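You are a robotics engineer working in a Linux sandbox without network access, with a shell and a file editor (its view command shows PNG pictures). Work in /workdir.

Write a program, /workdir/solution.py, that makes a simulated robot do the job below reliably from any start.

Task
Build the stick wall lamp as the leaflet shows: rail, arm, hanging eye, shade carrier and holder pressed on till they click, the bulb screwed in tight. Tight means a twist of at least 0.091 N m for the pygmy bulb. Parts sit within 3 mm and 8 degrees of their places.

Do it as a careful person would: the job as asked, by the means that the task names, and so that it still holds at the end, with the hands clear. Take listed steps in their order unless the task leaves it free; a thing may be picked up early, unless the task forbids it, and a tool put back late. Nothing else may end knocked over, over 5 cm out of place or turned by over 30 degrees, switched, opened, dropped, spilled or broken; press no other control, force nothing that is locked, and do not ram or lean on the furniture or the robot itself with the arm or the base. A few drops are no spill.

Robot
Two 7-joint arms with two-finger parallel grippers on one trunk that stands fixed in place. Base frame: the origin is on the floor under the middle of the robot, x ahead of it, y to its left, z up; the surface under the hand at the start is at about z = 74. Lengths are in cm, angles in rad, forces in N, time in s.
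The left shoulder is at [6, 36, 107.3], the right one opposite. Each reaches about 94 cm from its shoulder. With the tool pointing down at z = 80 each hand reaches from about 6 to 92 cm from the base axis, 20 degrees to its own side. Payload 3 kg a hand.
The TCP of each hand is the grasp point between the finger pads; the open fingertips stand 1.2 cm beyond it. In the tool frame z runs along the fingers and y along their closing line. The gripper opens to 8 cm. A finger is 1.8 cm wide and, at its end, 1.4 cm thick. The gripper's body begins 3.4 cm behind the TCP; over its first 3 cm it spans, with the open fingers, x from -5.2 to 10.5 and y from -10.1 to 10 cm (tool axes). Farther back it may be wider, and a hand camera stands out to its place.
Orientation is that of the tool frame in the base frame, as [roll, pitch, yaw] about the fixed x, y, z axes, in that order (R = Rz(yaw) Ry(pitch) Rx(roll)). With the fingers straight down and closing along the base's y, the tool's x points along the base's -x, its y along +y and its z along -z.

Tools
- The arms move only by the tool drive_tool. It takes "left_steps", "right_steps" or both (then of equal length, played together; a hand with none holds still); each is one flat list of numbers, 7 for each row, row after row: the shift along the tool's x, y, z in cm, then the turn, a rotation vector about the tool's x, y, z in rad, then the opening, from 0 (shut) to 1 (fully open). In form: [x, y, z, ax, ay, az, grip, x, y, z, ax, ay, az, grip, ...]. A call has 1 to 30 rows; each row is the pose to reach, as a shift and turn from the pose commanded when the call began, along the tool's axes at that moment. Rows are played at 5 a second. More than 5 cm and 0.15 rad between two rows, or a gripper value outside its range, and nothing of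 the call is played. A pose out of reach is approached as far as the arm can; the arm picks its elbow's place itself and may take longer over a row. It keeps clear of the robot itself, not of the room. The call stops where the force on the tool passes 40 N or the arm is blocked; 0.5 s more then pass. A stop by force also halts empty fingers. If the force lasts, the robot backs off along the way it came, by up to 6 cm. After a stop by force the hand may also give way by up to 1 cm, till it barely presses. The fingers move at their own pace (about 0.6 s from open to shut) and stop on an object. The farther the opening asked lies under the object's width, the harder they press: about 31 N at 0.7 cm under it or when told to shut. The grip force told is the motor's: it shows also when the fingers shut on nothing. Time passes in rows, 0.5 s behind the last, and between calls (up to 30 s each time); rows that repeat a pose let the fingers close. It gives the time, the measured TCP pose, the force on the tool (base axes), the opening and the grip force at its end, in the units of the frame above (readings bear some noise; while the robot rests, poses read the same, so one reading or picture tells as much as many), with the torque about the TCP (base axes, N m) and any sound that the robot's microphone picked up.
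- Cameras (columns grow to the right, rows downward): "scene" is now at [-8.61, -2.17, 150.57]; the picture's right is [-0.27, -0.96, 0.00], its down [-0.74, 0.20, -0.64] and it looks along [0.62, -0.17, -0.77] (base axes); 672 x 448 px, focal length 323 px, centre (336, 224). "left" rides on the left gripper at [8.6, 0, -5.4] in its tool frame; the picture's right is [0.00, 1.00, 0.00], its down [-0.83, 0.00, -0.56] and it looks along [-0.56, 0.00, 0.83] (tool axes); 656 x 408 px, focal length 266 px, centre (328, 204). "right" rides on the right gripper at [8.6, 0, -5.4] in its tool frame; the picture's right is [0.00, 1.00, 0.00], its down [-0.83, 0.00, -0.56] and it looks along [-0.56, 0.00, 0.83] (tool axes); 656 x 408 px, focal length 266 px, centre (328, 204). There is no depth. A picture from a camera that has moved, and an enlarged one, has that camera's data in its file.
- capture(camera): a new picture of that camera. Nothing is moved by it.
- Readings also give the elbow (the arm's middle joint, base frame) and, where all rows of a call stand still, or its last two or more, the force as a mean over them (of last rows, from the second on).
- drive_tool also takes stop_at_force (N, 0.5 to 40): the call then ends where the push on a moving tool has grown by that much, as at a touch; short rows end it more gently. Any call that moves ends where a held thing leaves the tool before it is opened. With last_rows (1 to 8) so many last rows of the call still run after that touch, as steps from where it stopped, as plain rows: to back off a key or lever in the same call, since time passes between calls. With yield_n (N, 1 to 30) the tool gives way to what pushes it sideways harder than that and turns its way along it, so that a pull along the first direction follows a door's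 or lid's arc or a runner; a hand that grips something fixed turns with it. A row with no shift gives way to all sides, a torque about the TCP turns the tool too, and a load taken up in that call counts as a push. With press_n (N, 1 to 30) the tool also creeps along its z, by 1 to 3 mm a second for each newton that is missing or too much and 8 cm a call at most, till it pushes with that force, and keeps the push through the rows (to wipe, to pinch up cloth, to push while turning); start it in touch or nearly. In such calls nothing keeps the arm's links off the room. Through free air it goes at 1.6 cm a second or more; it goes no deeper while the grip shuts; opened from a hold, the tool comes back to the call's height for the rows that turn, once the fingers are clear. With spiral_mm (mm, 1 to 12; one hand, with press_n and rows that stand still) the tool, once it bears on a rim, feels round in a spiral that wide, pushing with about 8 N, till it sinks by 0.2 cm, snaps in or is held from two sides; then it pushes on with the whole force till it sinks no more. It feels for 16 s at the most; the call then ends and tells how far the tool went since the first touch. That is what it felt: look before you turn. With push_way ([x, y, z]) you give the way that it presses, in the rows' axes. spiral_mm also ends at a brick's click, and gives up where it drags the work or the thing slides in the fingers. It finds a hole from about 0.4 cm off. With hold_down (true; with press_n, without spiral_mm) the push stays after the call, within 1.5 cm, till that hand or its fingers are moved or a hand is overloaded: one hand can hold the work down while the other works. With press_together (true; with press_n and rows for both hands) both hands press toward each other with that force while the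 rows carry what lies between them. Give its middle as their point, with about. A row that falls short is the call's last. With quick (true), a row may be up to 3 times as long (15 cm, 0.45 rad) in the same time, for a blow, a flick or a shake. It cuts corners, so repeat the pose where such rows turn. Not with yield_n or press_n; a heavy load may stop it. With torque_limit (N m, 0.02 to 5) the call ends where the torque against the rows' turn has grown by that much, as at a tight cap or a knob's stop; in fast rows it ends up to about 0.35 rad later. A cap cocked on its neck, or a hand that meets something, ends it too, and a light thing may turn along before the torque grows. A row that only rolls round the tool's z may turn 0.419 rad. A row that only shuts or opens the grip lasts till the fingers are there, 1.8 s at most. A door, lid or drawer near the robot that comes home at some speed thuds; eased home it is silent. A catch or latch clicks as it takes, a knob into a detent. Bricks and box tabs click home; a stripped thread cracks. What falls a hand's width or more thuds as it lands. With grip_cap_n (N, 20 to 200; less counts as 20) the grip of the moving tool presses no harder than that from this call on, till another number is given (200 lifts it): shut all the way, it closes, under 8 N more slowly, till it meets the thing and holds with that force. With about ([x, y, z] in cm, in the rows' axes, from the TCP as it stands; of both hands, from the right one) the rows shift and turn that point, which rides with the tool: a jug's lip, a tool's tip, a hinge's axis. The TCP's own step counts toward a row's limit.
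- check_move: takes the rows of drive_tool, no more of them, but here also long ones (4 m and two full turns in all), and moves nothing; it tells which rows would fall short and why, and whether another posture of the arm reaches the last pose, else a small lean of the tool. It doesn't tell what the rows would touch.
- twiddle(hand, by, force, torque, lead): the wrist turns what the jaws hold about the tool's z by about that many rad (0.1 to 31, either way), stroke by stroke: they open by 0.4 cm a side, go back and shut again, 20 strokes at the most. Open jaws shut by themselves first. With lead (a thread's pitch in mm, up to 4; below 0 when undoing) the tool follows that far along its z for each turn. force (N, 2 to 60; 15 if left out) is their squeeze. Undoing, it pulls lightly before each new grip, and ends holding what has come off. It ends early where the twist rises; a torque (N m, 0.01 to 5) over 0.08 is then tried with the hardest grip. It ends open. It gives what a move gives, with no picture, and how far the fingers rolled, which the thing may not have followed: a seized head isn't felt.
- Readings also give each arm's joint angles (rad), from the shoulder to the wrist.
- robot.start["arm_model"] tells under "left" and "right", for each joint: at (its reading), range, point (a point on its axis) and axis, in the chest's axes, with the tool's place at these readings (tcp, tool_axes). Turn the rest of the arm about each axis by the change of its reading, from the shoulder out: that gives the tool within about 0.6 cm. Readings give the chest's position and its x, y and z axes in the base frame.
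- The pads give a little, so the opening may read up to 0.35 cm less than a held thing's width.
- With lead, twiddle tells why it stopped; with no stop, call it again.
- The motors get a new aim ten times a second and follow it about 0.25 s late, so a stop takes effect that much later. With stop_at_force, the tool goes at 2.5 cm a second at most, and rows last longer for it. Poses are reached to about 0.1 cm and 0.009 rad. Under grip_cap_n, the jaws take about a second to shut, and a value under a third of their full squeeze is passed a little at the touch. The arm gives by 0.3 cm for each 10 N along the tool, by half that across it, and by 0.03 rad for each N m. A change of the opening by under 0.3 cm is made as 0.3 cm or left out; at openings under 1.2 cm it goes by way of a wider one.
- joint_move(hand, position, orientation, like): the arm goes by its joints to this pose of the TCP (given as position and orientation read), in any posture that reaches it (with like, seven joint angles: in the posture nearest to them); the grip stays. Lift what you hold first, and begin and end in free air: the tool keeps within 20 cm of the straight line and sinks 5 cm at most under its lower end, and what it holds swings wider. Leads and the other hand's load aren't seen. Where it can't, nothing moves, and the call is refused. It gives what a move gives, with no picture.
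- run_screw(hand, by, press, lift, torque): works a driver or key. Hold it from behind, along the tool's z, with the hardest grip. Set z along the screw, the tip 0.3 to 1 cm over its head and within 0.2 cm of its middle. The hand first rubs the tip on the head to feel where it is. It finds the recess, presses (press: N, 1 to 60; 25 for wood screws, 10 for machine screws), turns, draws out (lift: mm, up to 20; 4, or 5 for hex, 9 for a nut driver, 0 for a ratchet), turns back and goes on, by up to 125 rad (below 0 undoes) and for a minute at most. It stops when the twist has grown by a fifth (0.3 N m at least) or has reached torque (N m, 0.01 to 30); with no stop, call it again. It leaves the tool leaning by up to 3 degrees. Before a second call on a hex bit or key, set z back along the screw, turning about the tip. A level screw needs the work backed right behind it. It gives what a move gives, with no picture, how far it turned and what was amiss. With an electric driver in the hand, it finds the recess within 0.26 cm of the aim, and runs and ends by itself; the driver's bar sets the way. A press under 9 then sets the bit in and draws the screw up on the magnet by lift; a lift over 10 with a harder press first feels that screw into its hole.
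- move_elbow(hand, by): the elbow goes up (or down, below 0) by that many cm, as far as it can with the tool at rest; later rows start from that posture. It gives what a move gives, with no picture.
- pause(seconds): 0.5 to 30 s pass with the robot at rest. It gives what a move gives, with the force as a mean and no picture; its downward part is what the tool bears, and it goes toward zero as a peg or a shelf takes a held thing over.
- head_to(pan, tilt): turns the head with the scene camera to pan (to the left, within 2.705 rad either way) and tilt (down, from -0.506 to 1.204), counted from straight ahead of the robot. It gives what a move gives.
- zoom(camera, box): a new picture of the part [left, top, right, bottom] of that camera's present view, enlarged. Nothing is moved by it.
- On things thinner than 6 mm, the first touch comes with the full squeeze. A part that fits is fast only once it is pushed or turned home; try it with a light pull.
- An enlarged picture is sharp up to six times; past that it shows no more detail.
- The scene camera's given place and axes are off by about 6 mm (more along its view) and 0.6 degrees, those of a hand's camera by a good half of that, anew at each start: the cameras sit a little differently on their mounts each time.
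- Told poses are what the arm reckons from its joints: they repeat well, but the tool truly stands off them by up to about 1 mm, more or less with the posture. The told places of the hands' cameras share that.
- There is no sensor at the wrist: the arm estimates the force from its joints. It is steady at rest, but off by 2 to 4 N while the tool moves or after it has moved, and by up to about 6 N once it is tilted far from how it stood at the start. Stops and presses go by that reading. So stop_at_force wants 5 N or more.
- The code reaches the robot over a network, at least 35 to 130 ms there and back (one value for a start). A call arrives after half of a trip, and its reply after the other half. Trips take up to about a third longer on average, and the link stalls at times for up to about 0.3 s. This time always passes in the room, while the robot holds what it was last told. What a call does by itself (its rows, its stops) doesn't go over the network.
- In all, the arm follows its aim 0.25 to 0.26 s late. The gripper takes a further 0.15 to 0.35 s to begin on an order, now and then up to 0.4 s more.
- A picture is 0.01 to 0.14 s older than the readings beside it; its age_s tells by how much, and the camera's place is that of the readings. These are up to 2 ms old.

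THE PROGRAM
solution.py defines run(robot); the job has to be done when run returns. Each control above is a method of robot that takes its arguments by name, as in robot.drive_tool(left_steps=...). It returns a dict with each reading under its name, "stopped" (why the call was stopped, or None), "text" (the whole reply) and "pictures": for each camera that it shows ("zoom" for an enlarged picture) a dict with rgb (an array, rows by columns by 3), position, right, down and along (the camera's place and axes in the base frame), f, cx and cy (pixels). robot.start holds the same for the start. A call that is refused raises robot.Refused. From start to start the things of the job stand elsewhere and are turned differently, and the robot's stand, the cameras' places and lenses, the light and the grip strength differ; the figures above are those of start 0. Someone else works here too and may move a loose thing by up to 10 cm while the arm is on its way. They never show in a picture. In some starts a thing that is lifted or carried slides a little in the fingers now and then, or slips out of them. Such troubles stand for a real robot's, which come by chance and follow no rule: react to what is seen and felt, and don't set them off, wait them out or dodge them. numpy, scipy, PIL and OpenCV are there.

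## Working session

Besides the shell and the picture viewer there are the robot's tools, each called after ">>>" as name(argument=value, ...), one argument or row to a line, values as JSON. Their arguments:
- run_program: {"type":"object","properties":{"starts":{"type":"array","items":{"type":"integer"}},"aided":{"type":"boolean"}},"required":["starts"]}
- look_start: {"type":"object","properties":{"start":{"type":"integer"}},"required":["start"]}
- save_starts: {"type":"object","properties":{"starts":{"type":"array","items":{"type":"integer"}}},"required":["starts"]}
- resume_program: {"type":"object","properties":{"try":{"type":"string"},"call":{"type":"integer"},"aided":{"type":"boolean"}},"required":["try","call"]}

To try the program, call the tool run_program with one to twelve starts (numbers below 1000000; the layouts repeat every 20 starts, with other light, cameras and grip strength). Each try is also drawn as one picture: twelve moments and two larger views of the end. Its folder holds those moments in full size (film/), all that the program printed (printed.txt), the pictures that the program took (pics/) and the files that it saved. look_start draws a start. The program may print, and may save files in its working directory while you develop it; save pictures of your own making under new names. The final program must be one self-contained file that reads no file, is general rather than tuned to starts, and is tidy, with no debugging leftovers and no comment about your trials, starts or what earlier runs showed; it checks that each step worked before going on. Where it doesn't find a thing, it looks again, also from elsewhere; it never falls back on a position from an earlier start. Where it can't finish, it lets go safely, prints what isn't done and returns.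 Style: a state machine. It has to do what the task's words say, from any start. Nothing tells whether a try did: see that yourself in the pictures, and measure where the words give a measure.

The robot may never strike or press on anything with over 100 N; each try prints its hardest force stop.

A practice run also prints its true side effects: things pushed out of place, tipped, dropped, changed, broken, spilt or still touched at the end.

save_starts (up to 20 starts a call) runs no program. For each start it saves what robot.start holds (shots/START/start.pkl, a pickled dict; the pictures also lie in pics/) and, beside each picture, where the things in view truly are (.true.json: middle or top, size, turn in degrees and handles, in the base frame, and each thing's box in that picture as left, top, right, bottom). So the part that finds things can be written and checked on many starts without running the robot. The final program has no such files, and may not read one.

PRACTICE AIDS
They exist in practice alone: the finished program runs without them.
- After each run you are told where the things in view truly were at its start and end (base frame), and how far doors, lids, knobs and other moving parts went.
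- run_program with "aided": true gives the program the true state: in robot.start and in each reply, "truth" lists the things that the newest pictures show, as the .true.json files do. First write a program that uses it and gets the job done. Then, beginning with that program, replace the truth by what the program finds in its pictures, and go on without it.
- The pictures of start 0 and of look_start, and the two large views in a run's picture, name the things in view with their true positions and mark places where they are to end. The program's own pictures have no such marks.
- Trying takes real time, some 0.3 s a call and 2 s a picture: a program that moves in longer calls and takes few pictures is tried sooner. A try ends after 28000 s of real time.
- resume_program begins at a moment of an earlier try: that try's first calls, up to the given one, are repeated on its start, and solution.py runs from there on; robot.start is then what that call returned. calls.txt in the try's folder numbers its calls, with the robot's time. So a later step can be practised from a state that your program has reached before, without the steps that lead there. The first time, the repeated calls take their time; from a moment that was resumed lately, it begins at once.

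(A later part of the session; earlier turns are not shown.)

```bash
cd /workdir && ls src src_v1 dev && wc -l src/*.py && cat src/a_*.py src/b_*.py
```

```text
dev:
S.pkl
S2.pkl
build.py
dbg.py
e1.py
e2.py
e3.py
ed.py
fallen.pkl
fl.py
geo.py
last.sh
lay.py
lib.py
meas.py
mont.py
ov.py
t1.py
t10.py
t11.py
t12.py
t13.py
t14.py
t15.py
t16.py
t17.py
t18.py
t19.py
t2.py
t20.py
t21.py
t22.py
t23.py
t24.py
t3.py
t4.py
t5.py
t6.py
t7.py
t8.py
t9.py
tl.py
x1.py
x2.py
x3.py
x4.py

src:
a_geo.py
b_models.py
c_fit.py
d_board.py
d_fallen.py
d_scene.py
e_hand.py
e_plan.py

src_v1:
a_geo.py
b_models.py
c_fit.py
d_board.py
e_hand.py
f_job.py
  101 src/a_geo.py
  301 src/b_models.py
  210 src/c_fit.py
  147 src/d_board.py
   98 src/d_fallen.py
  109 src/d_scene.py
  331 src/e_hand.py
  170 src/e_plan.py
 1467 total
"""Builds the stick wall lamp with two arms.

Lengths are in cm.  Unless said otherwise, poses are 4x4 matrices in the frame of the craft
board: origin in the middle of its top, x along its long side to the robot's right, y away
from the robot, z up.
"""
import itertools
from dataclasses import dataclass, field
from functools import lru_cache

import cv2
import numpy as np
from scipy import ndimage
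from scipy.optimize import least_squares
from scipy.spatial import ConvexHull
from scipy.spatial.transform import Rotation

PI = np.pi
X, Y, Z = np.eye(3)


# ---------------------------------------------------------------------------- poses

def pose(shift=(0, 0, 0), turn=(0, 0, 0)):
    m = np.eye(4)
    m[:3, :3] = Rotation.from_rotvec(turn).as_matrix()
    m[:3, 3] = shift
    return m


def flat(x, y, z=0.0, yaw=0.0):
    return pose((x, y, z), (0, 0, yaw))


def from_vector(v):
    return pose(v[:3], v[3:6])


def to_vector(m):
    return np.r_[m[:3, 3], Rotation.from_matrix(m[:3, :3]).as_rotvec()]


def inverse(m):
    out = np.eye(4)
    out[:3, :3] = m[:3, :3].T
    out[:3, 3] = -m[:3, :3].T @ m[:3, 3]
    return out


def apply(m, points):
    return np.asarray(points, float) @ m[:3, :3].T + m[:3, 3]


def apart(a, b):
    """Distance and angle between two poses."""
    v = to_vector(inverse(a) @ b)
    return np.linalg.norm(v[:3]), np.linalg.norm(v[3:])


def between(a, b, share):
    return a @ from_vector(to_vector(inverse(a) @ b) * share)


def raised(m, height):
    return flat(0, 0, height) @ m


def backed(m, distance):
    return m @ pose((0, 0, -distance))


def aligning(a, b):
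    """The least turn that takes direction a to direction b."""
    return pose(turn=Rotation.align_vectors([b], [a])[0].as_rotvec())


def axes_at(point, y, z):
    """The pose with this y axis whose z axis comes nearest to z."""
    m = pose(point)
    x = unit(np.cross(y, z))
    m[:3, :3] = np.c_[x, y, np.cross(x, y)]
    return m


def yaw_of(m):
    return np.arctan2(m[1, 0], m[0, 0])


def unit(v):
    return v / np.maximum(np.linalg.norm(v, axis=-1, keepdims=True), 1e-9)


def lattice(*axes):
    return np.stack(np.meshgrid(*axes, indexing="ij"), -1).reshape(-1, len(axes))


def span(reach, step):
    n = int(np.ceil(reach / step - 1e-6))
    return np.arange(-n, n + 1) * step


# ---------------------------------------------------------------------------- shapes

def box(x0, x1, y0, y1, z0, z1):
    return lattice((x0, x1), (y0, y1), (z0, z1)).astype(float)


def square(half, z0, z1):
    return box(-half, half, -half, half, z0, z1)


def arc(a, b, radius, start=0.0, end=2 * PI, n=33):
    t = np.linspace(start, end, n)
    return np.c_[a + radius * np.cos(t), b + radius * np.sin(t)]


def level(outline, z):
    return np.c_[np.asarray(outline, float), np.full(len(outline), z)]


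def frame(x, half, z):
    return level([(x - half, -half), (x + half, -half), (x + half, half), (x - half, half),
                  (x - half, -half)], z)


def lathe(profile, x=0.0, n=32):
    return np.vstack([level(arc(x, 0, r, n=n + 1)[:-1], z) for r, z in profile])


def slab(outline, y0, y1):
    """An outline in the xz plane, drawn out along y."""
    return np.array([(x, y, z) for x, z in outline for y in (y0, y1)], float)


def stick(a, b, y0, y1, radius=0.475):
    """A lolly stick with round ends about the points a and b of the xz plane."""
    t = np.arctan2(b[1] - a[1], b[0] - a[0])
    return slab(np.vstack([arc(*b, radius, t - PI / 2, t + PI / 2, 11),
                           arc(*a, radius, t + PI / 2, t + 3 * PI / 2, 11)]), y0, y1)


class Shape:
    """A union of convex solids, with the points on its edges that a camera can pick out.

    Marks are further lines on its surface, blanks are solids whose edges do not show, and
    glass hides nothing."""

    def __init__(self, solids=(), marks=(), blanks=(), glass=(), step=0.15):
        self.source = (solids, marks, blanks, glass)
        hulls = [ConvexHull(s) for s in (*glass, *solids, *blanks)]
        self.corners = [h.points[h.vertices] for h in hulls]
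        self.planes = [np.unique(h.equations.round(5), axis=0) for h in hulls]
        self.opaque = self.planes[len(glass):]
        self.low = np.vstack(self.corners).min(0)
        self.high = np.vstack(self.corners).max(0)
        self.middle = (self.low + self.high) / 2
        self.radius = np.linalg.norm(np.vstack(self.corners) - self.middle, axis=1).max()
        rows = [np.zeros((0, 13))]
        for k, hull in enumerate(hulls[:len(glass) + len(solids)]):
            edges = np.vstack([self._samples(*e, step) for e in self._edges(hull)])
            at, n1, n2 = edges[:, :3], edges[:, 6:9], edges[:, 9:12]
            filled = sum(self.holds(at + 0.02 * unit(way), skip=k).astype(int)
                         for way in (n1 - n2, n2 - n1, n1 + n2))
            rows.append(edges[filled % 2 == 0])
        for line in marks:
            rows += [self._samples(a, b, np.zeros(3), np.zeros(3), step)
                     for a, b in zip(line[:-1], line[1:])]
        rows = np.vstack(rows)
        self.at, self.along, self.n1, self.n2 = (rows[:, i:i + 3] for i in (0, 3, 6, 9))
        self.length = rows[:, 12]
        self.sharp = (self.n1 * self.n2).sum(1) < 0.85

    def bounds(self, margin=0.0):
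        return box(*np.c_[self.low - margin, self.high + margin].ravel())

    @staticmethod
    def _edges(hull):
        for i, j in itertools.product(range(len(hull.simplices)), range(3)):
            other = hull.neighbors[i, j]
            n1, n2 = hull.equations[i, :3], hull.equations[other, :3]
            if other > i and n1 @ n2 < 0.9999:
                yield (*hull.points[np.delete(hull.simplices[i], j)], n1, n2)

    @staticmethod
    def _samples(a, b, n1, n2, step):
        length = np.linalg.norm(b - a)
        n = max(1, round(length / step))
        at = a + np.outer((np.arange(n) + 0.5) / n, b - a)
        return np.c_[at, np.tile(np.r_[unit(b - a), n1, n2, length / n], (n, 1))]

    def distance(self, points, skip=None):
        """A lower bound of the distance to the surface; below zero inside."""
        out = np.full(len(points), np.inf)
        for k, (planes, corners) in enumerate(zip(self.planes, self.corners)):
            if k != skip:
                beyond = np.maximum(np.maximum(corners.min(0) - points, points - corners.max(0)), 0)
                far = np.linalg.norm(beyond, axis=1)
                near = (points @ planes[:, :3].T + planes[:, 3]).max(1)
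                out = np.minimum(out, np.where(far > 0, np.maximum(far, near), near))
        return out

    def holds(self, points, skip=None):
        return self.distance(points, skip) < 0

    def hides(self, points, eye):
        """Which of the points this shape hides from the eye."""
        rays = eye - points
        first = 0.04 / np.linalg.norm(rays, axis=1)
        hidden = np.zeros(len(points), bool)
        for planes in self.opaque:
            height = points @ planes[:, :3].T + planes[:, 3] + 0.012
            rate = rays @ planes[:, :3].T
            t = -height / np.where(np.abs(rate) < 1e-9, 1e-9, rate)
            enter = np.maximum(np.where(rate <= -1e-9, t, -np.inf).max(1), first)
            leave = np.minimum(np.where(rate > -1e-9, t, np.inf).min(1), 1.0)
            hidden |= enter < leave
        return hidden

    def outline(self, eye):
        """Indices of the creases and contours that face the eye."""
        rays = eye - self.at
        a, b = (rays * self.n1).sum(1), (rays * self.n2).sum(1)
        return np.nonzero(np.where(self.sharp, np.maximum(a, b) >= 0, a * b < 0))[0]


def plate_shape():
    def wall(x0, x1, inner, outer):
        lip = inner + 0.13 * np.sign(outer - inner)
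        return np.vstack([box(x0, x1, inner, outer, 0.6, 1.07), box(x0, x1, lip, outer, 1.2, 1.2)])

    solids = [lathe([(0.25, 0.6), (0.25, 1.3), (0.14, 1.45)], x, 16) for x in (-5.8, 3.2)]
    solids.append(np.vstack([square(0.25, 0.6, 1.35), square(0.13, 1.5, 1.5)]) + (-9.8, 0, 0))
    for side in (1, -1):
        solids += [wall(-8.85, -3.11, 1.43 * side, 1.76 * side),
                   wall(-8.85, -4.65, 0.96 * side, 0.62 * side),
                   box(-8.85, -8.54, 0.96 * side, 1.43 * side, 0.6, 1.19),
                   box(-3.46, -3.11, 1.05 * side, 1.43 * side, 0.6, 1.19)]
    ends = [level([(x, -5.1), (x, 5.1)], 0.6) for x in (-10.65, 10.65)]
    return Shape(solids, ends, [box(-10.65, 10.65, -5.55, 5.55, 0, 0.6)])


def rail_shape(*stand):
    left = np.vstack([arc(-5.225, 0.475, 0.475, PI / 2, 3 * PI / 2, 11),
                      [(-3.21, 0), (-3.21, 0.85), (-3.31, 0.95)]])
    right = np.vstack([arc(5.225, 0.475, 0.475, -PI / 2, PI / 2, 11),
                       [(-2.19, 0), (-2.19, 0.85), (-2.09, 0.95)]])
    holes = [frame(x, 0.29, z) for x in (-4.5, 4.5) for z in (0, 0.95)]
    return Shape([slab(left, -0.5, 0.5), slab(right, -0.5, 0.5), box(-3.21, -2.19, -0.5, 0.5, 0, 0.65), *stand],
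                 holes)


def brace_shape(*stand):
    return Shape([box(-2.5, 2.5, -0.19, 0.19, 0, 0.95), box(1.55, 2.5, -0.19, 0.19, 0.95, 5.8),
                  stick((-1.84, 0.8), (1.97, 6.0), -0.19, 0.19, 0.465), *stand])


def arm_shape(*stand):
    leg = np.vstack([arc(0, 0.475, 0.475, PI, 2 * PI, 11), [(0.475, 10.6), (-0.475, 10.6)]])
    tenon = np.vstack([box(-0.475, 0.475, -0.5, 0.5, 0.6, 11.68), box(-0.35, 0.35, -0.5, 0.5, 11.79, 11.79)])
    return Shape([slab(leg, 0.54, 0.93), slab(leg, -0.54, -0.93), tenon, *stand])


def eye_shape(*stand):
    ring = [level(arc(-2.05, 0, r, 0.45, 2 * PI - 0.45), 0.11) for r in (0.93, 0.72)]
    return Shape([square(0.59, 0, 1.18), box(-1.25, -0.59, -0.39, 0.39, 0, 0.2), *stand],
                 [frame(0, 0.29, 1.18), frame(0, 0.29, 0), *ring],
                 [lathe([(0.9, 0.05), (0.9, 0.1)], -2.05, 12)], step=0.08)


def carrier_shape(*stand):
    ring = lathe([(2.44, 1.64), (2.44, 2.35), (2.2, 2.65)])
    return Shape([square(0.93, 0, 1.24), square(2.89, 1.24, 1.64), ring, *stand], [frame(0, 1.04, 2.65)])


def holder_shape(*stand):
    barrel = lathe([(1.5, 0.9), (1.5, 4.22), (1.4, 4.3)])
    return Shape([square(0.9, 0, 0.9), barrel, *stand], [level(arc(0, 0, 0.9), 4.3)])


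def bulb_shape(*stand):
    thread = lathe([(0.28, 0), (0.66, 0.5), (0.66, 1.6)], n=24)
    cap = lathe([(0.66, 1.6), (0.78, 1.85), (0.78, 2.3)], n=24)
    glass = lathe([(0.72, 2.3), (1.0, 3.0), (1.22, 3.7), (1.28, 4.5), (1.16, 5.3), (0.85, 5.9),
                   (0.38, 6.32), (0.05, 6.43)], n=24)
    return Shape([thread, cap, *stand], glass=[glass])


def shade_shape(*stand):
    slat = stick((0, 0.47), (0, 10.92), 2.62, 2.8, 0.47)
    return Shape([*(apply(flat(0, 0, 0, k * PI / 8), slat) for k in range(16)), *stand], step=0.3)


def palm_boxes(pad=0.0):
    """The palm, camera and wrist in the tool frame."""
    sizes = [(-2.3, 2.3, -10.1, 10.1, -11, -3.4), (-5.2, -2.3, -1.8, 1.8, -8.4, -4.4),
             (2.3, 8.0, -1.5, 1.5, -10.0, -6.5), (7.4, 11.0, -1.5, 1.5, -8.5, -4.9),
             (-4.5, 4.5, -4.5, 4.5, -29, -11), (-3, 3, -9, -4.5, -15, -11)]
    return [box(*np.add(size, (-pad, pad) * 3)) for size in sizes]


def finger_boxes(gap):
    return [box(-half, half, side * gap / 2, side * (gap / 2 + thick), z0, z1)
            for side in (1, -1) for half, thick, z0, z1 in ((0.92, 1.42, -0.8, 1.2), (1.1, 2.3, -3.4, -0.8))]


def surface_points(boxes, step=1.0):
    points = []
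    for corners in boxes:
        low, high = corners.min(0), corners.max(0)
        counts = np.ceil((high - low) / step).astype(int).clip(2) + 1
        grid = lattice(*map(np.linspace, low, high, counts))
        points.append(grid[((grid == low) | (grid == high)).any(1)])
    return np.vstack(points)


PALM_POINTS = surface_points(palm_boxes(0.4), 1.5)


@lru_cache(64)
def finger_points(gap):
    return surface_points(finger_boxes(gap), 0.4)


def hand_points(gap):
    return np.vstack([PALM_POINTS, finger_points(gap)])


@lru_cache(64)
def hand_shape(gap):
    return Shape(blanks=palm_boxes() + finger_boxes(gap))


@dataclass(eq=False)
class Kind:
    """What is known of a part beforehand.  Its own frame has its origin in the middle of its foot."""
    name: str
    build: object            # makes its shape
    stand: tuple = ()        # solids of the stand that it is kept on
    stand_z: float = 0.0     # height of its foot when on the stand
    turns: int = 1           # it is the same after this share of a full turn
    sides: int = 2           # directions from which the fingers can close on it to fit it
    grips: tuple = ()        # where they do so, the best place first
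    width: float = 0.0       # their gap on it
    lean: float = 0.45       # how far they may lean
    room: float = 1.0        # how much farther they open on each side
    squeeze: float = 200     # limit of the grip force
    entry: float = 0.0       # its way from the first possible touch to its place
    hover: float = 1.0       # how far over that touch it is brought in
    clicks: bool = False
    sight: float = 3.0       # radius of the region about its foot that shows the fit
    rests: tuple = ()        # its directions that may point up once it has fallen
    pinches: tuple = ()      # ways to hold it then: middle, closing line (None across a round axis) and gap

    def __post_init__(self):
        self.shape = self.build()
        self.stored = self.build(*self.stand) if self.stand else self.shape
        self.round = self.sides > 4


PLATE = Kind("back plate", plate_shape)
RAIL = Kind(
    "rail", rail_shape, [box(x - 0.3, x + 0.3, -1.2, 1.2, -0.8, 0) for x in (-3.2, 3.2)], 0.8,
    grips=[(0, 0, 1.45), (0, 0, 1.7), (1.4, 0, 1.45), (2.6, 0, 1.45)], width=0.95, entry=0.85, clicks=True, sight=6.0,
    rests=(Z, -Z, Y, -Y), pinches=[((x, 0, 0.475), line, 0.93) for x in (-4.6, -1, 1, 3, 4.6) for line in (Y, Z)])
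BRACE = Kind(
    "brace", brace_shape, [box(-2.96, 2.96, -0.62, 0.62, 0, 0.8)],
    grips=[(1.6, 0, 6.0), (-0.4, 0, 3.4)], width=0.35, lean=0.9, room=0.42, entry=0.6, sight=4.0,
    rests=(Y, -Y, Z, -X, (0.81, 0, -0.59)),
    pinches=[((0, 0, 0.5), X, 4.95), ((1.97, 0, 3.23), Z, 6.42), ((0.72, 0, 1.3), (0.807, 0, -0.591), 4.38),
             ((-1.6, 0, 0.8), Y, 0.35), ((2.0, 0, 0.6), Y, 0.35), ((1.8, 0, 5.4), Y, 0.35)])
ARM = Kind(
    "arm", arm_shape, [box(-1.1, 1.1, -1.57, 1.57, 0, 2.4)], turns=2,
    grips=[(0, 0, 9.8)], width=1.82, entry=6.45, clicks=True, sight=7.0, rests=(X, Y, Z, -Z),
    pinches=[((0, 0, z), line, gap) for z in (1.2, 3.5, 6, 9.5) for line, gap in ((Y, 1.82), (X, 0.91))])
EYE = Kind(
    "hanging eye", eye_shape, [square(0.21, 0, 0.7)],
    grips=[(-0.25, 0, 1.55), (0.1, 0, 1.8)], width=1.12, room=0.7, entry=0.9, clicks=True, rests=(Z, -Z, Y, -Y, -X),
    pinches=[((0, 0, 0.6), Y, 1.12), ((0, 0, 0.6), Z, 1.12), ((-2.1, 0, 0.1), Y, 1.8), ((-2.3, 0, 0.1), Z, 0.17)])
CARRIER = Kind(
    "shade carrier", carrier_shape, [square(0.45, 0, 1.0)], turns=4, sides=4,
    grips=[(0, 0, 1.8), (0, 0, 2.2)], width=5.71, lean=0.75, entry=1.2, clicks=True, sight=4.5,
    rests=(Z, -Z, (0.54, 0, 0.84), X),
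    pinches=[((0, 0, z), line, gap) for z, gap in ((1.44, 5.71), (0.6, 1.82)) for line in (X, Y)])
HOLDER = Kind(
    "holder", holder_shape, [square(1.65, -0.1, 0.9)], 0.1, turns=4, sides=16,
    grips=[(0, 0, 3.3), (0, 0, 3.9)], width=2.9, lean=1.05, entry=0.95, clicks=True, sight=4.0, rests=(Z, -Z, X, X + Y),
    pinches=[((0, 0, 1.5), None, 2.9), ((0, 0, 3.3), None, 2.9), ((0, 0, 0.4), X, 1.76), ((0, 0, 0.4), Y, 1.76)])
BULB = Kind(
    "bulb", bulb_shape, [lathe([(1.5, 0), (1.5, 1.7)], n=24)], turns=16, sides=16,
    grips=[(0, 0, 4.4)], width=2.45, lean=0, squeeze=20, entry=1.65, rests=(Z, (0.99, 0, 0.156)),
    pinches=[((0, 0, 1.5), None, 1.42), ((0, 0, 4.4), None, 2.45)])
SHADE = Kind(
    "shade", shade_shape, [lathe([(2.25, 0), (2.25, 0.6)])], turns=16, sides=16,
    grips=[(0, 0, 9.6)], width=5.6, squeeze=20, entry=1.0, hover=9.3, sight=5.0, rests=(Z, X),
    pinches=[((0, 0, z), None, 5.6) for z in (1.8, 5.7, 9.6)])

# The leaflet's steps: each part with its place on the back plate.
STEPS = [(RAIL, (-1.3, 0, 0.6)), (BRACE, (-6.0, 1.2, 0.6)), (BRACE, (-6.0, -1.2, 0.6)),
         (ARM, (-4.0, 0, 0.65)), (EYE, (-9.8, 0, 0.6)), (CARRIER, (-4.0, 0, 11.25)),
         (HOLDER, (-4.0, 0, 12.95)), (BULB, (-4.0, 0, 15.6)), (SHADE, (-4.0, 0, 12.89))]
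```

```bash
cd /workdir && cat src/c_*.py src/d_board.py
```

```text
# ---------------------------------------------------------------------------- fitting shapes to pictures

CHANCE = 0.3        # the share of a shape's edges that may match where it is not


class View:
    """A picture with the pose of its camera, and the solids that may block the sight."""

    def __init__(self, picture, camera, blockers=()):
        self.rgb = np.asarray(picture["rgb"], np.float32)[..., :3]
        self.f, self.centre = picture["f"], np.array([picture["cx"], picture["cy"]], float)
        self.size = np.array(self.rgb.shape[1::-1])
        self.camera, self.blockers = camera, list(blockers)
        self.play = (0,) * 6
        self._maps = {}

    def project(self, points):
        """Pixel coordinates and depths."""
        q = (points - self.camera[:3, 3]) @ self.camera[:3, :3]
        depth = np.maximum(q[..., 2], 1e-3)
        return self.centre + self.f * q[..., :2] / depth[..., None], depth

    def cast(self, pixels, z=0.0):
        """Where the rays through these pixels meet a level plane."""
        rays = np.c_[(pixels - self.centre) / self.f, np.ones(len(pixels))] @ self.camera[:3, :3].T
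        return self.camera[:3, 3] + rays * ((z - self.camera[2, 3]) / np.minimum(rays[:, 2:], -1e-3))

    def shows(self, pixels, margin=3):
        return ((pixels > margin) & (pixels < self.size - margin)).all(-1)

    @staticmethod
    def sample(image, pixels):
        grid = (pixels.reshape(len(pixels), -1, 2) - 0.5).astype(np.float32)
        out = cv2.remap(image, grid, None, cv2.INTER_LINEAR, borderMode=cv2.BORDER_REPLICATE)
        return out.reshape(pixels.shape[:-1] + image.shape[2:])

    def covered(self, solids, margin):
        """Where convex solids show in the picture."""
        mask = np.zeros(self.rgb.shape[:2], np.uint8)
        for corners in solids:
            pixels, depth = self.project(corners)
            if depth.min() > 1:
                cv2.fillConvexPoly(mask, cv2.convexHull(pixels.astype(np.int32)), 1)
        return cv2.dilate(mask, np.ones((2 * margin + 1,) * 2)) > 0

    def green(self):
        """Where the picture has the colour of the board."""
        r, g, b = np.moveaxis(np.log(cv2.GaussianBlur(self.rgb, (0, 0), 0.7) + 5), -1, 0)
        return (g - r > 0.08) & (g - b > 0.15) & (g - b < 0.6)

    def edge_maps(self, slack):
        """For twelve directions, how clear an edge lies within slack pixels of each pixel."""
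        slack = max(1, round(slack))
        if slack not in self._maps:
            blur = max(1.0, 0.3 * slack)
            image = cv2.GaussianBlur(self.rgb, (0, 0), blur)
            gain = (blur + 1.0) / 8 / (image.mean(2, keepdims=True) + 25)
            gx, gy = (cv2.Sobel(image, cv2.CV_32F, *d) * gain for d in ((1, 0), (0, 1)))
            xx, xy, yy = (gx * gx).mean(2), (gx * gy).mean(2), (gy * gy).mean(2)
            disc = cv2.getStructuringElement(cv2.MORPH_ELLIPSE, (2 * slack + 1,) * 2)
            maps = []
            for t in np.arange(12) * PI / 12:
                c, s = np.float32(np.cos(t)), np.float32(np.sin(t))
                across = c * c * xx + 2 * c * s * xy + s * s * yy
                clear = (across / (xx + yy + 1e-9)) ** 4 * across / (across + 0.06 ** 2)
                maps.append(cv2.GaussianBlur(cv2.dilate(clear, disc), (0, 0), 0.5 * slack))
            self._maps[slack] = np.array(maps)
        return self._maps[slack]


@dataclass(eq=False)
class Body:
    """A shape at a pose, which a fit may change by about `play` along and about the axes `axes`."""
    shape: Shape
    pose: np.ndarray
    play: tuple = (0, 0, 0, 0, 0, 0)
    axes: np.ndarray = None
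    support: float = 0.0
    seen: float = 0.0

    @property
    def evidence(self):
        return (self.support - CHANCE) * self.seen

    def pivot(self):
        return self.pose @ pose(self.shape.middle) if self.axes is None else self.axes


def visible_edges(view, body, others):
    """Edge points of a body in a view: places, pixels, normals, pixels per cm and lengths."""
    eye = view.camera[:3, 3]
    shape = body.shape
    index = shape.outline(apply(inverse(body.pose), eye))
    points = apply(body.pose, shape.at[index])
    keep = view.shows(view.project(points)[0]) & (points[:, 2] > -0.02)
    for other in (body, *others, *view.blockers):
        back = inverse(other.pose)
        keep[keep] = ~other.shape.hides(apply(back, points[keep]), apply(back, eye))
    index, points = index[keep], points[keep]
    pixels, depth = view.project(points)
    run = (view.project(points + 0.01 * shape.along[index] @ body.pose[:3, :3].T)[0] - pixels) / 0.01
    scale = view.f / depth
    length = shape.length[index] * np.linalg.norm(run, axis=1) / scale
    return points, pixels, unit(run[:, ::-1] * (1, -1)), scale, length


def nearest_edges(view, pixels, normals, reach):
    """Offset in pixels and clearness of the best edge along each normal."""
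    steps = np.arange(-np.ceil(reach) - 4, np.ceil(reach) + 4.1, 0.5)
    sideways = (normals[:, ::-1] * (1, -1))[:, None, None] * np.linspace(-2, 2, 3)[:, None]
    patch = view.sample(view.rgb, (pixels[:, None] + normals[:, None] * steps[:, None])[:, :, None] + sideways)
    profile = patch.mean(2)
    slope = np.sqrt((ndimage.gaussian_filter1d(profile, 2.0, axis=1, order=1) ** 2).mean(2)) * 2
    contrast = 2 * slope / (profile.mean(2) + 25)
    clear = contrast ** 2 / (contrast ** 2 + 0.05 ** 2)
    peak = (slope >= np.roll(slope, 1, 1)) & (slope > np.roll(slope, -1, 1)) & (np.abs(steps) <= reach)
    merit = peak * clear * contrast ** 0.3 * np.exp(-(steps / reach) ** 2)
    rows, k = np.arange(len(pixels)), merit.argmax(1).clip(1, len(steps) - 2)
    before, at, after = (slope[rows, k + d] for d in (-1, 0, 1))
    offset = steps[k] + (0.25 * (before - after) / np.minimum(before - 2 * at + after, -1e-6)).clip(-0.5, 0.5)
    return offset, clear[rows, k] * peak[rows, k]


def refine(views, bodies, fixed=(), reaches=(0.15, 0.1, 0.06, 0.05)):
    """Moves the bodies, and the cameras if they have play, till the edges match the pictures."""
    play = np.concatenate([item.play for item in (*bodies, *views)]).astype(float)
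    free = play > 0
    total = np.zeros(len(play))
    for reach in reaches:
        rows, misses, weights, owners, lengths, slack = [], [], [], [], [], []
        for (v, view), (b, body) in itertools.product(enumerate(views), enumerate(bodies)):
            others = [o for o in (*bodies, *fixed) if o is not body]
            points, pixels, normals, scale, length = visible_edges(view, body, others)
            if not len(points):
                continue
            offset, clear = nearest_edges(view, pixels, normals, max(1.5, reach * np.median(scale)))
            lever = np.c_[normals, -((pixels - view.centre) / view.f * normals).sum(1)] @ view.camera[:3, :3].T
            row = np.zeros((len(points), len(play)))
            for column, axes, sign in ((b, body.pivot(), 1), (len(bodies) + v, view.camera, -1)):
                local = lever @ axes[:3, :3]
                row[:, 6 * column:6 * column + 6] = sign * np.c_[local, np.cross(apply(inverse(axes), points), local)]
            rows.append(row[:, free])
            misses.append(offset / scale)
            weights.append(clear)
            lengths.append(length)
            slack.append(np.maximum(0.04, 0.8 / scale))
            owners.append(np.full(len(points), b))
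        if not rows:
            break
        rows, misses, weights, owners, lengths, slack = map(np.concatenate, (rows, misses, weights, owners, lengths, slack))
        step, left = np.zeros(len(play)), misses
        for _ in range(5):
            w = weights * lengths / 0.03 ** 2 / (1 + (left / (0.35 * reach)) ** 2)
            step[free] = np.linalg.solve(rows.T @ (rows * w[:, None]) + np.diag(play[free] ** -2.0),
                                         rows.T @ (w * misses) - total[free] / play[free] ** 2)
            left = misses - rows @ step[free]
        total += step
        for b, body in enumerate(bodies):
            axes = body.pivot()
            body.pose = axes @ from_vector(step[6 * b:6 * b + 6]) @ inverse(axes) @ body.pose
            mine = owners == b
            body.seen = lengths[mine].sum()
            body.support = (weights * lengths * np.exp(-(left / slack) ** 2))[mine].sum() / max(body.seen, 1.0)
        for v, view in enumerate(views, len(bodies)):
            view.camera = view.camera @ from_vector(step[6 * v:6 * v + 6])


def search(views, body, moves, slack, fixed=(), keep=3):
    """The best distinct (score, pose) among moves (vectors in the body's pivot axes) by their edges."""
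    axes = body.pivot()
    turns = Rotation.from_rotvec(moves[:, 3:]).as_matrix()
    score, least = np.zeros(len(moves)), 0.0
    for view in views:
        points, _, normals, scale, length = visible_edges(view, body, fixed)
        if len(points) < 5:
            continue
        pick = np.searchsorted(np.cumsum(length), (np.arange(200) + 0.5) / 200 * length.sum())
        maps = view.edge_maps(slack * np.median(scale))
        way = np.round(np.arctan2(normals[pick, 1], normals[pick, 0]) / PI * 12).astype(int) % 12
        local = apply(inverse(axes), points[pick]) @ turns.transpose(0, 2, 1) + moves[:, None, :3]
        pixels = view.project(apply(axes, local))[0]
        u, v = np.moveaxis(pixels.clip(0, view.size - 1).astype(int), -1, 0)
        score += np.where(view.shows(pixels, 0), maps[way, v, u], 0.2).mean(1) * length.sum()
        least += CHANCE * length.sum()
    metric = moves * np.r_[1, 1, 1, [np.linalg.norm(body.shape.high - body.shape.low) / 3] * 3]
    found = []
    while len(found) < keep and score.max() > 0:
        best = score.argmax()
        found.append((score[best] - least, axes @ from_vector(moves[best]) @ inverse(axes) @ body.pose))
        score[np.linalg.norm(metric - metric[best], axis=1) < 2.5 * slack] = 0
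    return found


def locate(views, body, ranges, fixed=(), step=0.12):
    """Fits a body that may be off by the given ranges along and about its pivot axes."""
    radius = np.linalg.norm(body.shape.high - body.shape.low) / 2
    while True:
        grids = [span(r, step if k < 3 else step / radius * 1.5) for k, r in enumerate(ranges)]
        if np.prod([len(g) for g in grids]) < 12000:
            break
        step *= 1.15
    best = Body(body.shape, body.pose, body.play, body.axes)
    for _, start in search(views, body, lattice(*grids), 0.6 * step, fixed):
        trial = Body(body.shape, start, body.play, body.axes)
        refine(views, [trial], fixed, (1.3 * step, 0.12, 0.08, 0.05))
        if trial.support * trial.seen > best.support * best.seen:
            best = trial
    return best


# ---------------------------------------------------------------------------- the board and what is on it

BOARD = np.array([37.0, 15.0])      # half its length and width
TABLE_Z, BOARD_THICKNESS = 74.0, 1.9
BOARD_RIM = Shape([box(-37, 37, -15, 15, -0.015, 0)], step=0.5)
VOXEL = 0.3


def camera_pose(picture):
    u, _, v = np.linalg.svd(np.array([picture["right"], picture["down"], picture["along"]], float).T)
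    m = pose(picture["position"])
    m[:3, :3] = u @ v
    return m


def find_board(picture):
    """The rough pose of the board in the base frame, or None if it is not wholly in the picture."""
    view = View(picture, camera_pose(picture))
    mask = cv2.morphologyEx(view.green().astype(np.uint8), cv2.MORPH_OPEN, np.ones((3, 3)))
    count, labels, stats, _ = cv2.connectedComponentsWithStats(mask)
    if count < 2:
        return None
    rows, columns = np.nonzero(labels == 1 + stats[1:, cv2.CC_STAT_AREA].argmax())
    z = TABLE_Z + BOARD_THICKNESS
    points = view.cast(np.c_[columns, rows] + 0.5, z)[:, :2].astype(np.float32)
    centre, sides, angle = cv2.minAreaRect(points)
    if np.abs(np.sort(sides)[::-1] - 2 * BOARD).max() > 3.5:
        return None
    yaw = np.radians(angle if sides[0] > sides[1] else angle + 90)
    return flat(*centre, z, yaw % PI - PI)


def grid_lines(view, reach):
    """Points of the board's grid, with the pixels at which they show and the lines' normals there."""
    across = lattice(np.arange(-35, 36, 2.0), np.arange(-13.5, 14, 1.0), [0.0])
    along = lattice(np.arange(-34.5, 35, 1.0), np.arange(-14, 15, 2.0), [0.0])
    points = np.vstack([across, along])
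    ways = np.repeat([(0, 1.0, 0), (1.0, 0, 0)], [len(across), len(along)], axis=0)
    pixels, depth = view.project(points)
    keep = view.shows(pixels, 8) & (depth > 3)
    points, ways, pixels = points[keep], ways[keep], pixels[keep]
    if len(points) < 50:
        return points, pixels, pixels
    run = view.project(points + 0.3 * ways)[0] - pixels
    normals = unit(run[:, ::-1] * (1, -1))
    scale = 10 * np.abs(((view.project(points + 0.1 * ways[:, [1, 0, 2]])[0] - pixels) * normals).sum(1))
    steps = span(reach + 0.25, 0.02)
    patch = (pixels[:, None] + normals[:, None] * np.outer(scale, steps)[..., None])[:, :, None]
    patch = patch + run[:, None, None] * np.linspace(-1, 1, 7)[:, None]
    width = max(0.05, 0.8 / np.median(scale)) / 0.02
    profile = view.sample(np.log(view.rgb.sum(2) + 10), patch).mean(2).astype(float)
    ridge = -ndimage.gaussian_filter1d(profile, width, axis=1, order=2, mode="nearest", truncate=6) * width ** 2
    rows, k = np.arange(len(points)), ridge[:, 12:-12].argmax(1) + 12
    before, at, after = (ridge[rows, k + d] for d in (-1, 0, 1))
    offset = steps[k] + 0.01 * (before - after) / np.minimum(before - 2 * at + after, -1e-9)
    clean = view.sample(cv2.erode(view.green().astype(np.float32), np.ones((3, 3))), patch).min((1, 2)) > 0.5
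    good = clean & (at > 0.008) & (at >= np.maximum(before, after)) & (scale > 3.5)
    return points[good], (pixels + normals * (offset * scale)[:, None])[good], normals[good]


def register(view, rough):
    """Corrects a wide view's camera pose by the board's rim and grid.  Tells whether that worked."""
    mask = np.repeat(view.green()[..., None] * 200.0, 3, axis=2)
    outline = View({"rgb": mask, "f": view.f, "cx": view.centre[0], "cy": view.centre[1]}, view.camera, view.blockers)
    rim = Body(BOARD_RIM, np.eye(4), (2, 2, 0.5, 0.005, 0.005, 0.05))
    if rough:
        moves = lattice(span(3.6, 0.3), span(3, 0.3), [0], [0], [0], span(0.04, 0.01))
        found = search([outline], rim, moves, 0.4, keep=1)
        if not found:
            return False
        rim.pose = found[0][1]
    refine([outline], [rim], reaches=(1.2, 0.8, 0.5))
    view.camera = inverse(rim.pose) @ view.camera
    for reach in (0.7, 0.4, 0.2):
        points, pixels, normals = grid_lines(view, reach)
        if len(points) < 150:
            return False
        start = view.camera

        def misses(change):
            view.camera = start @ from_vector(change)
            return ((view.project(points)[0] - pixels) * normals).sum(1)

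        left = misses(least_squares(misses, np.zeros(6), loss="soft_l1", f_scale=0.3).x)
    return np.median(np.abs(left)) < 0.4


def calibrate(told, true, board):
    """The board's pose in the base frame and the camera's offset, from told and true camera poses."""
    def misses(x):
        each = [to_vector(inverse(board @ from_vector(x[:6]) @ b) @ a @ from_vector(x[6:])) for a, b in zip(told, true)]
        return np.r_[(np.array(each) / ((0.04,) * 3 + (0.001,) * 3)).ravel(), x[6:] / ((0.4,) * 3 + (0.006,) * 3)]

    fit = least_squares(misses, np.zeros(12), loss="soft_l1")
    return board @ from_vector(fit.x[:6]), from_vector(fit.x[6:]), np.abs(fit.fun).max()


def carve(views):
    """A voxel map over the board: 1 where a thing may be, 0 where the board shows through."""
    axes = span(BOARD[0], VOXEL), span(BOARD[1], VOXEL), (np.arange(40) + 0.5) * VOXEL
    points = lattice(*axes)
    free, hidden = np.zeros(len(points), bool), np.zeros(len(points), int)
    for view in views:
        pixels, depth = view.project(points)
        index = np.nonzero(view.shows(pixels) & (depth > 3))[0]
        u, v = pixels[index].astype(int).T
        green = cv2.erode(view.green().astype(np.uint8), np.ones((2, 2)))[v, u] > 0
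        free[index[green]] = True
        hidden[index] += (np.abs(view.cast(pixels[index])[:, :2]) < BOARD - 0.3).all(1)
    return np.where(free, 0, np.where(hidden > 1, 1, 0.3)).astype(np.float32).reshape([len(a) for a in axes])


def match(volume, shape, rest, keep=4):
    """The best (score, pose) of a shape in the voxel map, lying as `rest` has it and turned any way."""
    corners = apply(rest, np.vstack(shape.corners))
    centre = np.r_[(corners.min(0) + corners.max(0))[:2] / 2, 0]
    radius = np.linalg.norm((corners - centre)[:, :2], axis=1).max()
    low, high = corners.min(0) - 1.2, corners.max(0) + 1.2
    low[2], high[2] = 0.1, min(high[2], volume.shape[2] * VOXEL - 0.01)
    cloud = np.random.default_rng(0).uniform(low, high, (6000, 3))
    distance = shape.distance(apply(inverse(rest), cloud))
    inner, outer = cloud[distance < 0][:120], cloud[(distance > 0.5) & (distance < 1.2)]
    shaded = sum(shape.hides(apply(inverse(rest), outer - np.outer(outer[:, 2] + 0.1, way)),
                             apply(inverse(rest), 1e4 * np.array(way))).astype(int)
                 for way in ((0, 0, 1), (0.7, 0, 1), (-0.7, 0, 1), (0, 0.7, 1), (0, -0.7, 1)))
    outer = outer[shaded < 3][:200]
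    weights = np.r_[np.full(len(inner), 1 / len(inner)), np.full(len(outer), -1 / len(outer))].astype(np.float32)
    pad = int((radius + 2) / VOXEL) + 2
    layers = np.ascontiguousarray(np.pad(volume, ((pad, pad), (pad, pad), (0, 0))).transpose(2, 0, 1))
    nx, ny = volume.shape[:2]
    best, best_yaw = np.full((nx, ny), -1, np.float32), np.zeros((nx, ny))
    for yaw in np.linspace(0, 2 * PI, 4 * int(np.ceil(PI * radius / 0.9)), endpoint=False):
        cells = apply(flat(0, 0, 0, yaw), np.vstack([inner, outer]) - centre) / VOXEL + (pad + 0.5, pad + 0.5, 0)
        score = np.zeros((nx, ny), np.float32)
        for (i, j, k), weight in zip(cells.astype(int), weights):
            score += weight * layers[k, i:i + nx, j:j + ny]
        best_yaw[score > best] = yaw
        best = np.maximum(best, score)
    found = []
    for _ in range(keep):
        i, j = np.unravel_index(best.argmax(), best.shape)
        at = flat((i - nx // 2) * VOXEL, (j - ny // 2) * VOXEL, 0, best_yaw[i, j])
        found.append((float(best[i, j]), at @ pose(-centre) @ rest))
        best[max(0, i - 7):i + 8, max(0, j - 7):j + 8] = -1
    return found
```

```bash
cd /workdir && cat src/d_fallen.py src/d_scene.py
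```

```text
# ---------------------------------------------------------------------------- parts that lie any way up

FREE_PLAY = (1, 1, 1, 0.3, 0.3, 0.3)


def odd_spots(views, bodies, plate, radius, near, keep=6):
    """Places on the board, the plate or the table where something shows that is none of the bodies."""
    xs, ys = span(BOARD[0] + 14, 0.4), span(BOARD[1] + 12, 0.4)
    points = lattice(xs, ys, [0.0])
    outside = (np.abs(points[:, :2]) - BOARD).max(1)
    off_plate = (np.abs(apply(inverse(plate), points)[:, :2]) - PLATE.shape.high[:2]).max(1)
    points[:, 2] = np.select([outside > 0, off_plate < 0], [-BOARD_THICKNESS, 0.6], 0)
    slab = [apply(plate, PLATE.shape.source[2][0])]
    solids = [apply(body.pose, c) for body in bodies for c in body.shape.corners if np.ptp(c[:, 1]) < 10]
    total, count = np.zeros(len(points)), np.zeros(len(points))
    for view in views:
        def at(image, shift=(0, 0, 0)):
            return view.sample(image.astype(np.float32), view.project(points + shift)[0].reshape(len(xs), -1, 2)).ravel()

        pixels, depth = view.project(points)
        known = view.shows(pixels) & (depth > 3) & (depth < 50) & (at(view.covered(solids, 3)) < 0.5)
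        for blocker in view.blockers:
            known &= ~blocker.shape.hides(*(apply(inverse(blocker.pose), p) for p in (points, view.camera[:3, 3])))
        light = np.log(cv2.GaussianBlur(view.rgb.mean(2), (0, 0), 0.8) + 20)
        along, across = (np.abs(at(light, 0.2 * way) - at(light, -0.2 * way)) for way in (plate[:3, 1], plate[:3, 0]))
        bare = (outside < -0.4) & (at(view.covered(slab, 3)) < 0.5)
        odd = np.select([bare, off_plate < -0.7, outside > 2.0],
                        [1 - at(view.green(), 0.3 * Z), np.clip(along / 0.12 - 0.3, 0, 1),
                         0.7 * np.clip(np.hypot(along, across) / 0.15 - 0.3, 0, 1)], np.nan)
        known &= ~np.isnan(odd)
        total[known] += odd[known]
        count[known] += 1
    odd = ndimage.gaussian_filter((total / np.maximum(count, 2)).reshape(len(xs), -1), 1.0) ** 2
    merit = ndimage.gaussian_filter(odd, 0.4 * radius / 0.4).ravel()
    merit /= 1 + (np.linalg.norm(points[:, :2] - near[:2], axis=1) / 20) ** 2
    DBG[:] = [odd]
    spots = []
    for _ in range(keep):
        spots.append(points[merit.argmax()])
        merit[np.linalg.norm(points - spots[-1], axis=1) < max(4.0, radius)] = 0
    return spots


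def best_twin(views, body, fixed):
    """The best fit among the poses in which the body fills nearly the same box."""
    shape = body.shape
    size, middle = shape.high - shape.low, pose(shape.middle)
    trials = [Body(shape, body.pose @ middle @ pose(turn=turn.as_rotvec()) @ inverse(middle), FREE_PLAY)
              for turn in Rotation.create_group("O") if np.abs(np.abs(turn.apply(size)) - size).max() < 0.2]
    for trial in trials:
        refine(views, [trial], fixed, (0.2, 0.12, 0.08, 0.05))
    return max(trials, key=lambda trial: trial.evidence)


def overlaps(body, others):
    """Whether a good part of the body would lie inside other things."""
    shape = body.shape
    core = apply(body.pose, [(c + 2 * corners.mean(0)) / 3 for corners in shape.corners for c in corners])
    inside = (np.abs(core[:, :2]) < BOARD).all(1) & (core[:, 2] < -0.1) | (core[:, 2] < -BOARD_THICKNESS)
    for other in others:
        inside |= other.shape.distance(apply(inverse(other.pose), core)) < -0.05
    return inside.mean() > 0.3


def find_fallen(views, kind, spot, reach, fixed):
    """The best fit of a part that lies about a spot: its outline from above first, then its height and lean."""
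    def steepness(view):
        eye = view.camera[:3, 3]
        hidden = any(b.shape.hides(*(apply(inverse(b.pose), p) for p in ([spot + 3 * Z], eye)))[0] for b in fixed)
        return unit(eye - spot)[2] - hidden

    shape, top = kind.shape, max(views, key=steepness)
    shifts = lattice(span(reach, 0.25), span(reach, 0.25), *[[0]] * 4)
    outlines = []
    for up in kind.rests:
        rest = aligning(up, Z) @ pose(-shape.middle)
        rest = raised(rest, -apply(rest, np.vstack(shape.corners))[:, 2].min())
        found = []
        for yaw in np.linspace(0, 2 * PI, int(13 * shape.radius), endpoint=False):
            found += search([top], Body(shape, flat(*spot, yaw) @ rest, axes=pose(spot)), shifts, 0.2, keep=2)
        outlines += sorted(found, key=lambda outline: -outline[0])[:12]
    step = 0.4 / shape.radius
    leans = lattice([0], [0], span(1.25, 0.25), span(0.4, step), span(0.4, step), [0])
    starts = []
    for _, at in outlines:
        middle = apply(at, shape.middle)
        sight = pose(middle) @ aligning(Z, top.camera[:3, 3] - middle)
        starts += search(views, Body(shape, at, axes=sight), leans, 0.2, fixed, keep=1)
    fits = [Body(shape, at, FREE_PLAY) for _, at in sorted(starts, key=lambda start: -start[0])]
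    fits = [fit for fit in fits if not overlaps(fit, fixed)][:10]
    for fit in fits:
        refine(views, [fit], fixed, (0.35, 0.25, 0.15, 0.1, 0.06))
    return max((fit for fit in fits if not overlaps(fit, fixed)), key=lambda fit: fit.evidence, default=None)


DBG = []


# ---------------------------------------------------------------------------- what is known of the work

LEVEL_PLAY = (1, 1, 0.03, 0, 0, 0.2)


@dataclass(eq=False)
class Item:
    """A part that lies about, on its stand or not."""
    kind: Kind
    pose: np.ndarray
    stored: bool

    def body(self):
        return Body(self.kind.stored if self.stored else self.kind.shape, self.pose)

    def fitted(self, views, reach, fixed=()):
        """Its best fit to the views, if it has been shifted and turned on the level."""
        shape = self.body().shape
        body = Body(shape, self.pose, LEVEL_PLAY, pose(apply(self.pose, shape.middle)))
        turn = min(0.4, 2 * reach / np.linalg.norm(np.ptp(apply(self.pose, shape.bounds()), axis=0)[:2]))
        return locate(views, body, (reach, reach, 0, 0, 0, turn), fixed)


@dataclass(eq=False)
class Scene:
    plate: np.ndarray = None                       # the pose of the back plate
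    lamp: Shape = PLATE.shape                      # the plate with all that is on it
    placed: dict = field(default_factory=dict)     # for the steps that are done, the part's pose on the plate
    items: list = field(default_factory=list)
    stands: list = field(default_factory=list)     # the stands that are empty
    last_seen: np.ndarray = field(default_factory=lambda: np.zeros(3))

    @property
    def undone(self):
        return [step for step in range(len(STEPS)) if step not in self.placed]

    @property
    def kind(self):
        return STEPS[self.undone[0]][0]

    @property
    def home(self):
        return self.plate @ pose(STEPS[self.undone[0]][1])

    def homes(self):
        return [self.home @ flat(0, 0, 0, 2 * PI * k / self.kind.turns) for k in range(self.kind.turns)]

    def nearest_home(self, at):
        return min(self.homes(), key=lambda home: apart(home, at)[1])

    def built(self, steps):
        """The plate with the parts of these steps.  Braces may lean, so their edges are left out."""
        groups = [list(group) for group in PLATE.shape.source]
        for step in steps:
            kind = STEPS[step][0]
            more = [[apply(self.placed[step], solid) for solid in group] for group in kind.shape.source]
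            for group, added in zip(groups, ([], [], more[0], []) if kind is BRACE else more):
                group += added
        return Shape(*groups)

    def note(self, step, at):
        """Notes where a step's part sits on the plate, or with None that it does not."""
        self.placed = {k: m for k, m in {**self.placed, step: at}.items() if m is not None}
        self.lamp = self.built(self.placed)

    def remove(self, item):
        self.items.remove(item)
        self.last_seen = item.pose[:3, 3]
        if item.stored:
            self.stands.append(Body(Shape(blanks=item.kind.stand), item.pose))

    def bodies(self, but=None):
        bodies = [item.body() for item in self.items if item is not but] + self.stands
        if but is not None and but.stored:
            bodies.append(Body(Shape(blanks=but.kind.stand), but.pose))
        return bodies + ([] if self.plate is None else [Body(self.lamp, self.plate)])

    def fit_lamp(self, views, reach, about, fixed=(), shape=None):
        """The lamp's best fit to the views, which show it about the given point."""
        level = flat(*self.plate[:2, 3], 0, yaw_of(self.plate))
        lamp = Body(shape or self.lamp, level, (1, 1, 0.1, 0.003, 0.003, 0.2), pose(about))
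        return locate(views, lamp, (reach, reach, 0, 0, 0, reach / 8), fixed)

    def fit_region(self):
        """Points that bound what has to be seen to fit the present part."""
        r = self.kind.sight
        return apply(self.home, box(-4, 3, -2, 2, 0, 11) if self.kind is ARM else box(-r, r, -r / 2, r / 2, -1, 3.5))


def distance_to(points, bodies, limit):
    least = limit
    for body in bodies:
        local = apply(inverse(body.pose), points)
        near = ((local > body.shape.low - least) & (local < body.shape.high + least)).all(1)
        if near.any():
            least = min(least, body.shape.distance(local[near]).min())
        if least <= 0:
            break
    return least


def clearance(points, bodies, limit=5.0):
    """The least distance of the points from the bodies, the board, the table and the leaflet's side of it."""
    y, z = points[:, 1], points[:, 2]
    board = np.maximum(z, (np.abs(points[:, :2]) - BOARD).max(1))
    leaflet = np.maximum(BOARD[1] + 1.5 + 0.3 * z - y, z - 26)
    return distance_to(points, bodies, min(limit, board.min(), z.min() + BOARD_THICKNESS, leaflet.min()))
```

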